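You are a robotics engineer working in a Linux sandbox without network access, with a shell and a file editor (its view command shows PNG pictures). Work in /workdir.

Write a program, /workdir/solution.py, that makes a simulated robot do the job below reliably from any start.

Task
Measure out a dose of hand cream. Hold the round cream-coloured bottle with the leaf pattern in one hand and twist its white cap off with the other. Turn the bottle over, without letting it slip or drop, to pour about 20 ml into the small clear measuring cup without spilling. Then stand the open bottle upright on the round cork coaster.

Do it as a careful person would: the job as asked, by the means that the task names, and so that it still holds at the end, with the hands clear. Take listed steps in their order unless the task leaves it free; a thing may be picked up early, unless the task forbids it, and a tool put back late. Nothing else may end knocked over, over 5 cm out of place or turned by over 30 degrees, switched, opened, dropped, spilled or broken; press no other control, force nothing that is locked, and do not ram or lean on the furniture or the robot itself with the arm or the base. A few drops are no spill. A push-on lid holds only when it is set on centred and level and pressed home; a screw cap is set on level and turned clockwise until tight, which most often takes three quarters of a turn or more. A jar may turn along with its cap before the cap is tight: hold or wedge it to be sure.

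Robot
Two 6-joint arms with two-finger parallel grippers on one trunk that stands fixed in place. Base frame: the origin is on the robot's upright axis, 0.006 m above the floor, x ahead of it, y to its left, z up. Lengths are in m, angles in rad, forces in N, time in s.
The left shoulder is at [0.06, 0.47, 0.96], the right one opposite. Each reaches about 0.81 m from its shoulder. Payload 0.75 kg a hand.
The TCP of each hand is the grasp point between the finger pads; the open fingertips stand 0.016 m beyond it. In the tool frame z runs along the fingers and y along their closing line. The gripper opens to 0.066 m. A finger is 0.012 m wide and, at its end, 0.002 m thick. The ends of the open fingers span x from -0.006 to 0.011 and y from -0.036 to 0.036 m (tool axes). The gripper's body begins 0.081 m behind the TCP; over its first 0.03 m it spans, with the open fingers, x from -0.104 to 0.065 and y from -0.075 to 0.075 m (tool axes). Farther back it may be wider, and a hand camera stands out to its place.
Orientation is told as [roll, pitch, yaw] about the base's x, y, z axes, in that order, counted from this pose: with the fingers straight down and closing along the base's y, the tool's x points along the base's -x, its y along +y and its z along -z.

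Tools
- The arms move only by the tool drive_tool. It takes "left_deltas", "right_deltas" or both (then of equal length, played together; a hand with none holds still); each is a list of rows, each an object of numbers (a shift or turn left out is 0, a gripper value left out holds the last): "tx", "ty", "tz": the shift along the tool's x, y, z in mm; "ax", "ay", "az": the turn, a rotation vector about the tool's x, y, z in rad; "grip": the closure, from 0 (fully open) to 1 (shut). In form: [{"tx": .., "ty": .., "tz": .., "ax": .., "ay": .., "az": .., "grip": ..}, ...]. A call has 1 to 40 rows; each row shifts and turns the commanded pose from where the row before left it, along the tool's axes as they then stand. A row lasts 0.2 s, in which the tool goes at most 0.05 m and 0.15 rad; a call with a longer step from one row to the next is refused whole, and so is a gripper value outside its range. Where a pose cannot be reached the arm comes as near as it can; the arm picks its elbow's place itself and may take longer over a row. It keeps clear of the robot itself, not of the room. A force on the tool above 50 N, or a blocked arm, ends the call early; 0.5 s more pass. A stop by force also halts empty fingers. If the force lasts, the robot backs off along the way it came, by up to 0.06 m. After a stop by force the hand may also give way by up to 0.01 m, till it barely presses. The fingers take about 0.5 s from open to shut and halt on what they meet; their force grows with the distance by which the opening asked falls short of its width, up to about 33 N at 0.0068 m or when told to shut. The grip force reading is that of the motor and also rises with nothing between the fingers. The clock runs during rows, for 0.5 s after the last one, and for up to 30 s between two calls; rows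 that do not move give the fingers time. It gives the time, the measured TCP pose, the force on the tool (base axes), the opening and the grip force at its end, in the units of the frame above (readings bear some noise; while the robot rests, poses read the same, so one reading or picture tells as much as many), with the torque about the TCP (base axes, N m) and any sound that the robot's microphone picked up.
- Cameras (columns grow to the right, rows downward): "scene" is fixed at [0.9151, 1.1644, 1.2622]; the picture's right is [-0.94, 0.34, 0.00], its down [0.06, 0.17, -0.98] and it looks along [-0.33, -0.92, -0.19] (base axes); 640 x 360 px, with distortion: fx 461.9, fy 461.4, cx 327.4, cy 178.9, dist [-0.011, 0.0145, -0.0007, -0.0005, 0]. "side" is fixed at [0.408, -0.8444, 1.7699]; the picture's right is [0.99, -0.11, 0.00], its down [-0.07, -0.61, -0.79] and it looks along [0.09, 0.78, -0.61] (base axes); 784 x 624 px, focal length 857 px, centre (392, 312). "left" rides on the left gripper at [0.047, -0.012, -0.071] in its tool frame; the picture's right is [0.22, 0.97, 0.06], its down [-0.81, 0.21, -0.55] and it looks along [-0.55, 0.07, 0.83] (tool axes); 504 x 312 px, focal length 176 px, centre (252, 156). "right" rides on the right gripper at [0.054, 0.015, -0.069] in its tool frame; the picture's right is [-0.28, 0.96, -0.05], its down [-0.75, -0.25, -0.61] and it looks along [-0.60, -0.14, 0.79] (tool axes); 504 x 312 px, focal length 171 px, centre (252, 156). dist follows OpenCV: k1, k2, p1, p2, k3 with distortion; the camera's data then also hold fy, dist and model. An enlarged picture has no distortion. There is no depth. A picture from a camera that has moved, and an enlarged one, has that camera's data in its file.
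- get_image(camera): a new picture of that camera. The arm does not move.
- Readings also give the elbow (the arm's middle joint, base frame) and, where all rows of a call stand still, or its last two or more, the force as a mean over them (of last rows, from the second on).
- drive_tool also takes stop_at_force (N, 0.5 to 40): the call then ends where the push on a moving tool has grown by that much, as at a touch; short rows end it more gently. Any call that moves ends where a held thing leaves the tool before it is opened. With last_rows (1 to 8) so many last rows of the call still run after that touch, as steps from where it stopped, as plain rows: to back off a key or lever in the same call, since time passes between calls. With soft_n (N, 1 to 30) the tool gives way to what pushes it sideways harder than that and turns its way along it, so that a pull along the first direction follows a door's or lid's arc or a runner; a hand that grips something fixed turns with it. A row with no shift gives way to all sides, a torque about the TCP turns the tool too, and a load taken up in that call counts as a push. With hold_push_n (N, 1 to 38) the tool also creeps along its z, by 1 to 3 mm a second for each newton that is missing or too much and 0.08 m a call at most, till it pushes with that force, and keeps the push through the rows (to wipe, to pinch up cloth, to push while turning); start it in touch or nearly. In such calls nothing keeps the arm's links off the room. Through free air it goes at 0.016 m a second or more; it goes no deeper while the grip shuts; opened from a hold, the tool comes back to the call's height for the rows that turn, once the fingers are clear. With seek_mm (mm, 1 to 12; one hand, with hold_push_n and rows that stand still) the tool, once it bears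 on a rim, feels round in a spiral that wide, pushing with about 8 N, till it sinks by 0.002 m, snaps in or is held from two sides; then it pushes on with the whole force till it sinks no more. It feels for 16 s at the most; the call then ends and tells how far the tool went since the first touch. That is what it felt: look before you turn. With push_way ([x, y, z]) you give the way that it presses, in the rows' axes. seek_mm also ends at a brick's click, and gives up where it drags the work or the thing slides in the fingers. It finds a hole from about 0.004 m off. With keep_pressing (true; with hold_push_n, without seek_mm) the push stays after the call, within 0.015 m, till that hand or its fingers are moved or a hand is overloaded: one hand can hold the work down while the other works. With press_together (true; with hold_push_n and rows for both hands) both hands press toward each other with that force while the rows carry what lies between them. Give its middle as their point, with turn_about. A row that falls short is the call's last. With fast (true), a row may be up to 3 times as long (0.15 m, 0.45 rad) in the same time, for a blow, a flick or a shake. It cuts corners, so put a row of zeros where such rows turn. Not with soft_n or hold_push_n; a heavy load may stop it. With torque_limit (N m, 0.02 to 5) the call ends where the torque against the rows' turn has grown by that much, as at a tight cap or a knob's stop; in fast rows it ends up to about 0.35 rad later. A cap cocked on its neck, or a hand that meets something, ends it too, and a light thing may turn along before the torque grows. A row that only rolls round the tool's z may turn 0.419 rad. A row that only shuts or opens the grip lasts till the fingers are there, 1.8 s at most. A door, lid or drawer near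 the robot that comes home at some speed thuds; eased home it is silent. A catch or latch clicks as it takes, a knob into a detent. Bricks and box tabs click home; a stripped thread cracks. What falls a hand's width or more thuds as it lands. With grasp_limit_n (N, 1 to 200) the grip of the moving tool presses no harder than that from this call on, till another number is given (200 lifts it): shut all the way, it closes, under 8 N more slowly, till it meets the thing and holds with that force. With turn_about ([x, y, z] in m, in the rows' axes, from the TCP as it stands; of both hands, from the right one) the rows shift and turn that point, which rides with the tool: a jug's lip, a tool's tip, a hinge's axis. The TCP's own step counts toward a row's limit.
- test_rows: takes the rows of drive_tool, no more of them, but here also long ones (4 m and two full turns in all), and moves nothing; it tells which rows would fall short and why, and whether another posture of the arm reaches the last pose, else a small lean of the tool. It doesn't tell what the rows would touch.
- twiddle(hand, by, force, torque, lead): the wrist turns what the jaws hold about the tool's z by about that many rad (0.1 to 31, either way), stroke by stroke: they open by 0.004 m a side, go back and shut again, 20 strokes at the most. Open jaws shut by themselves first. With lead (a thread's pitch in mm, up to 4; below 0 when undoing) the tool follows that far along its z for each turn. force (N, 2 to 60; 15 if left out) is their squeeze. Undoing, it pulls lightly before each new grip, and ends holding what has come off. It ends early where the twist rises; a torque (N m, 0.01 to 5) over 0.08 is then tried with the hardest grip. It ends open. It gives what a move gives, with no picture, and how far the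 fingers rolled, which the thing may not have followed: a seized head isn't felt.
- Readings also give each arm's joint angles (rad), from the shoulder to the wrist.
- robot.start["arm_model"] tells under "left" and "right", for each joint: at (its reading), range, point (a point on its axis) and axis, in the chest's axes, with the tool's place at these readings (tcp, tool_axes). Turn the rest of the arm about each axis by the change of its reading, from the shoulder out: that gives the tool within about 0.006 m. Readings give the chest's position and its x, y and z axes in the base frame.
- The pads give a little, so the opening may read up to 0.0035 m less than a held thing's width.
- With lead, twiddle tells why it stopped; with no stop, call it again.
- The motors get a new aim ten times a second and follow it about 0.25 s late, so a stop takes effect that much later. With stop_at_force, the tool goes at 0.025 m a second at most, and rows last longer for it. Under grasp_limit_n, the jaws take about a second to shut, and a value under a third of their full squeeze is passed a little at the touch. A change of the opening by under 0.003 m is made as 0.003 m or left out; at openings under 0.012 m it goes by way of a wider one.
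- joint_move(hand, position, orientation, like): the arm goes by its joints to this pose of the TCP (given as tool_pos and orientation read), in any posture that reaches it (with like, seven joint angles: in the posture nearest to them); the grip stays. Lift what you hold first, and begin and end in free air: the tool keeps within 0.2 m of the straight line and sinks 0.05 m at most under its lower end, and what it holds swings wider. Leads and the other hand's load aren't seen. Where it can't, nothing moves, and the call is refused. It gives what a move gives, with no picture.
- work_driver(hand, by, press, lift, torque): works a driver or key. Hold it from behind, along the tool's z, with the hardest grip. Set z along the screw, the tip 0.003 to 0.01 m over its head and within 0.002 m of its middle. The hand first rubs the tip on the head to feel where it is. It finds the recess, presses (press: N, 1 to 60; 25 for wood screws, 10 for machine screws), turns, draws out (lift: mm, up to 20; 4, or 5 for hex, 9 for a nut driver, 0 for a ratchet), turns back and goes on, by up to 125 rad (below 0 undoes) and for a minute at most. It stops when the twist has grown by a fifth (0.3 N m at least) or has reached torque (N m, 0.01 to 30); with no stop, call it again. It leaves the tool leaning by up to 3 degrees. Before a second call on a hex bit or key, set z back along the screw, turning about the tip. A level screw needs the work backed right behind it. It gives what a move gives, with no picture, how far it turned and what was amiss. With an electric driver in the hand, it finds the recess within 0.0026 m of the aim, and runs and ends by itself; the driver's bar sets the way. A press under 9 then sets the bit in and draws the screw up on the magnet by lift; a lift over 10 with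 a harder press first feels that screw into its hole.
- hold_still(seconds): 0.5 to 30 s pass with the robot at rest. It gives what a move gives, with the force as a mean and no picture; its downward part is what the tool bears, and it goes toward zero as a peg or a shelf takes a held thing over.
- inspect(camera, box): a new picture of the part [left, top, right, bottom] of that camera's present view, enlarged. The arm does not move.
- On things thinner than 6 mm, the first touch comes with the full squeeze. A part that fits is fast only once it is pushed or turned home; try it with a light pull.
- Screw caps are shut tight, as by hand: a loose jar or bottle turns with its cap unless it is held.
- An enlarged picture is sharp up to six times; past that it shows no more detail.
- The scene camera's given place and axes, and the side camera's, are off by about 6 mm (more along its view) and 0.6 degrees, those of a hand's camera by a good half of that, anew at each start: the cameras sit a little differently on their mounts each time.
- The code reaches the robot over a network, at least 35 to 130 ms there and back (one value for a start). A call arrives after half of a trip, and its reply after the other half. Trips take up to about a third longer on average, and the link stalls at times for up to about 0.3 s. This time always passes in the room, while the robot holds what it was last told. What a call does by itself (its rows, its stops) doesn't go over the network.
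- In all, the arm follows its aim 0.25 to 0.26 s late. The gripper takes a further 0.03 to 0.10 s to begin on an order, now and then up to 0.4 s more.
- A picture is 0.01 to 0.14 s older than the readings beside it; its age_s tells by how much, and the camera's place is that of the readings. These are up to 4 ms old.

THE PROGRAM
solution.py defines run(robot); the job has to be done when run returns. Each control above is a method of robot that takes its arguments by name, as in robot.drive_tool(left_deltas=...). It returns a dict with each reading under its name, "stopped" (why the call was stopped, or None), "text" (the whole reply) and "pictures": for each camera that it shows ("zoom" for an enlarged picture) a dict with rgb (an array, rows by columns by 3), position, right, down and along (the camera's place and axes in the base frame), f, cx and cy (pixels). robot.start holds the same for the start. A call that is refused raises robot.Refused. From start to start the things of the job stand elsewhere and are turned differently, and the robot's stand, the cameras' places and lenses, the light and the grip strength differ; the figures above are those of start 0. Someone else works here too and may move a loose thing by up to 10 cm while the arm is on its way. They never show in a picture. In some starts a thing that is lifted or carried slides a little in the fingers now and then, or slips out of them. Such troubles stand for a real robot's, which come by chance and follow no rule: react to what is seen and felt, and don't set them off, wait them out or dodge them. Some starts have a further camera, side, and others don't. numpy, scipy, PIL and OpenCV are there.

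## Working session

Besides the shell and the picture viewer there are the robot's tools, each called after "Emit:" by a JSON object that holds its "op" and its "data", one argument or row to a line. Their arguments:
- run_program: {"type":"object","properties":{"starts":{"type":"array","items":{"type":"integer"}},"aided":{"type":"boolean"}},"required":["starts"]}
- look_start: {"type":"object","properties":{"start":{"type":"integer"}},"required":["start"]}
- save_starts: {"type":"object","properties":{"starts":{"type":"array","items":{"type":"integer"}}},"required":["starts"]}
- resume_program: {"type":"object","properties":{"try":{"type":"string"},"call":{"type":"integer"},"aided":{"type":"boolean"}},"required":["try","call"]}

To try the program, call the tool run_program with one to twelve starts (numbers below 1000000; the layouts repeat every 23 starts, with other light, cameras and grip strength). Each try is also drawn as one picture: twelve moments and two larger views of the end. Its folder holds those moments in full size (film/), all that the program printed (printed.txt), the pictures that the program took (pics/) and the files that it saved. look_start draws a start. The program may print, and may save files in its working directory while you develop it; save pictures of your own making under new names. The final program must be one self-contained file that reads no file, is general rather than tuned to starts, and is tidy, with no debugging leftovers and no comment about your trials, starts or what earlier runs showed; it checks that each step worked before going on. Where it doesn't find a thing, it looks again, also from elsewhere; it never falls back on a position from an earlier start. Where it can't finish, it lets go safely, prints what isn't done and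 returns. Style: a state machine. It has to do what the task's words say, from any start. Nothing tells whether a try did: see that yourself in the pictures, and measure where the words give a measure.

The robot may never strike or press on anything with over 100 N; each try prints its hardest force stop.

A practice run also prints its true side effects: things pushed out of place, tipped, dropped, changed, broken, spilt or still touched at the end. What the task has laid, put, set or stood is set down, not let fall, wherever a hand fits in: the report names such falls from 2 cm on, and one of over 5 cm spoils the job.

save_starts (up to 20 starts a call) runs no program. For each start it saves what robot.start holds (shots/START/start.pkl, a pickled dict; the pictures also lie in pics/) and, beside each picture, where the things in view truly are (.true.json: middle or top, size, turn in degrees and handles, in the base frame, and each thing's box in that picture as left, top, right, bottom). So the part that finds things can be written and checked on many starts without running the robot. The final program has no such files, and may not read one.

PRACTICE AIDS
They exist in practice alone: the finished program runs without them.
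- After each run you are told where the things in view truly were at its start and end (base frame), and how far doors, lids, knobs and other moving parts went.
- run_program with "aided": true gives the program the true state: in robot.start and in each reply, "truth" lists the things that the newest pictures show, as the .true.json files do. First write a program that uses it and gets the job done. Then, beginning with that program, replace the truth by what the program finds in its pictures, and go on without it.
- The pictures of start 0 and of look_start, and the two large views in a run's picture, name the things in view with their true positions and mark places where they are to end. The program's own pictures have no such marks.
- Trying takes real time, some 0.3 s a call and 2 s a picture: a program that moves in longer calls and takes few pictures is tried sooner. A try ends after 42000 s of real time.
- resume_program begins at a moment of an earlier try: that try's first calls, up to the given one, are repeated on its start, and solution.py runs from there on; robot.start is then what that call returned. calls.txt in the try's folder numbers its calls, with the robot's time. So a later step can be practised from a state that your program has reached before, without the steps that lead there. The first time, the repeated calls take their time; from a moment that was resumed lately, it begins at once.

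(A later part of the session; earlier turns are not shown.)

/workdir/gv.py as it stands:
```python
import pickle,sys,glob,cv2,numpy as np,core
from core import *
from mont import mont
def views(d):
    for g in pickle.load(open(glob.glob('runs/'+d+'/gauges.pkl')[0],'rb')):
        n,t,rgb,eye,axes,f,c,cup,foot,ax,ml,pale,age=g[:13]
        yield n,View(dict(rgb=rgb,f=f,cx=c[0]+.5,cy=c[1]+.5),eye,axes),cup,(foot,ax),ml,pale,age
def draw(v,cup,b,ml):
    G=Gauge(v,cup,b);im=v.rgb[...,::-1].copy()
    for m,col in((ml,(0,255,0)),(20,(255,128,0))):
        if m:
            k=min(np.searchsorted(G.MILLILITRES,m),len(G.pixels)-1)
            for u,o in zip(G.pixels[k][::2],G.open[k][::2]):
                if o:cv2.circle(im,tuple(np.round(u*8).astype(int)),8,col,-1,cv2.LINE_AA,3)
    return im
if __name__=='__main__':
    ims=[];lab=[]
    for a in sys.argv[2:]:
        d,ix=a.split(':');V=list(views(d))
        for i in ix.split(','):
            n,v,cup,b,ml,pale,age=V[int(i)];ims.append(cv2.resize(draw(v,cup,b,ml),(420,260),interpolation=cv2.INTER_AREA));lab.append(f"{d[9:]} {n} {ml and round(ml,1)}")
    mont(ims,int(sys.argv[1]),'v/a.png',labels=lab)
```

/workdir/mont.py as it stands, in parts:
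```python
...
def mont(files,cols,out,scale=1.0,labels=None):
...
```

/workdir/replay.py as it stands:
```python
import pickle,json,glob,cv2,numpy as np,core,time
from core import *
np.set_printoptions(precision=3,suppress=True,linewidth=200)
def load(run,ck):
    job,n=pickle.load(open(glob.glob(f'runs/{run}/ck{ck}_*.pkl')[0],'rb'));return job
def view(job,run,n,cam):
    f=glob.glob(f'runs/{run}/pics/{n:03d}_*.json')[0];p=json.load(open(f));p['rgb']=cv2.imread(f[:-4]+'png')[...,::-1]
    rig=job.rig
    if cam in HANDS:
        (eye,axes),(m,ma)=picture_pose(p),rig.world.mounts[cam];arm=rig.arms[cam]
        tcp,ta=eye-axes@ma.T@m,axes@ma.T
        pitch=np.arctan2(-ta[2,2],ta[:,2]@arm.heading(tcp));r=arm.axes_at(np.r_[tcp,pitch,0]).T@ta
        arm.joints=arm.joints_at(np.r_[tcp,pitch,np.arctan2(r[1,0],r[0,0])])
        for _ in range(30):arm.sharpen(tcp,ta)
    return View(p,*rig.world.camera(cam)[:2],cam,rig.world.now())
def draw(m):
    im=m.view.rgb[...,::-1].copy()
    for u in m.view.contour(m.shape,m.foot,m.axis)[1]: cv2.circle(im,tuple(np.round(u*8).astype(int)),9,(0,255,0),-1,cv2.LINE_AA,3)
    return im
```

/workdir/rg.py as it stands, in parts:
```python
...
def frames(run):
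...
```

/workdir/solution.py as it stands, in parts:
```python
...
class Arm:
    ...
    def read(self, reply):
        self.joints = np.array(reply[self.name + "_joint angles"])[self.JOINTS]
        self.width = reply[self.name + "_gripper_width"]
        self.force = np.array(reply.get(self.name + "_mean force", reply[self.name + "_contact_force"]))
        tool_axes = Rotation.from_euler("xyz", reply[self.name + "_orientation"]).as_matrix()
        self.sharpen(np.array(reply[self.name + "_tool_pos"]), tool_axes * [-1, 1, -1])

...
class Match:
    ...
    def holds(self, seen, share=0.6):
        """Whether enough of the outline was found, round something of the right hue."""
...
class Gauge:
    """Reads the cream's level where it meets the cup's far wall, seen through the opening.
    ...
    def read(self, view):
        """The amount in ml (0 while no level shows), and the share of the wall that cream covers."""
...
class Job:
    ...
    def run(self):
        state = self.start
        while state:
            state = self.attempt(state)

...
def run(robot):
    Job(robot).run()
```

```bash
cd /workdir && cmp solution.py runs/053_start5795/solution.py && echo "same as tested"; grep -n "open(\|pickle\|truth\|imwrite\|np.load\|np.save" solution.py | head; grep -n "^import\|^from" solution.py; cat runs/05[123]*/printed.txt | sed 's/[0-9.]* ml/N ml/' | sort | uniq -c
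cat > last.py <<'E'
from gv import *
import rg
from multiprocessing import Pool
def one(run):
    for n,t,v,m,b in rg.frames(run)[::-1]:
        try:a=Gauge(v,m.foot,b).read(v)[0]
        except Trouble:a=0
        if a>10 and m.holds(.4):return cv2.resize(draw(v,m.foot,b,0),(320,198),interpolation=cv2.INTER_AREA),f'{run[9:]} {a:.1f}'
if __name__=='__main__':
    runs=[r.split('/')[1] for r in sorted(glob.glob('runs/05[23]*'))][-10:]
    with Pool(2) as p:R=p.map(one,runs)
    mont([r[0] for r in R],5,'v/a.png',labels=[r[1] for r in R])
E
timeout 570 python last.py
```

```text
same as tested
8:import re
9:from functools import cached_property
11:import cv2
12:import numpy as np
13:from scipy import ndimage, stats
14:from scipy.spatial.transform import Rotation
     23 The cup holds N ml.
```

View /workdir/v/a.png

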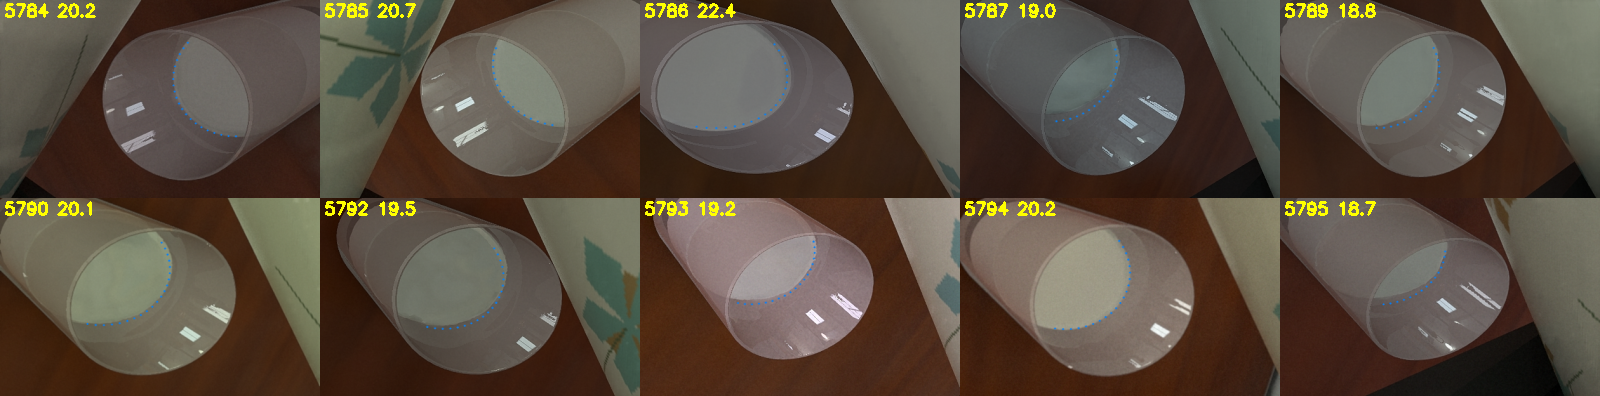

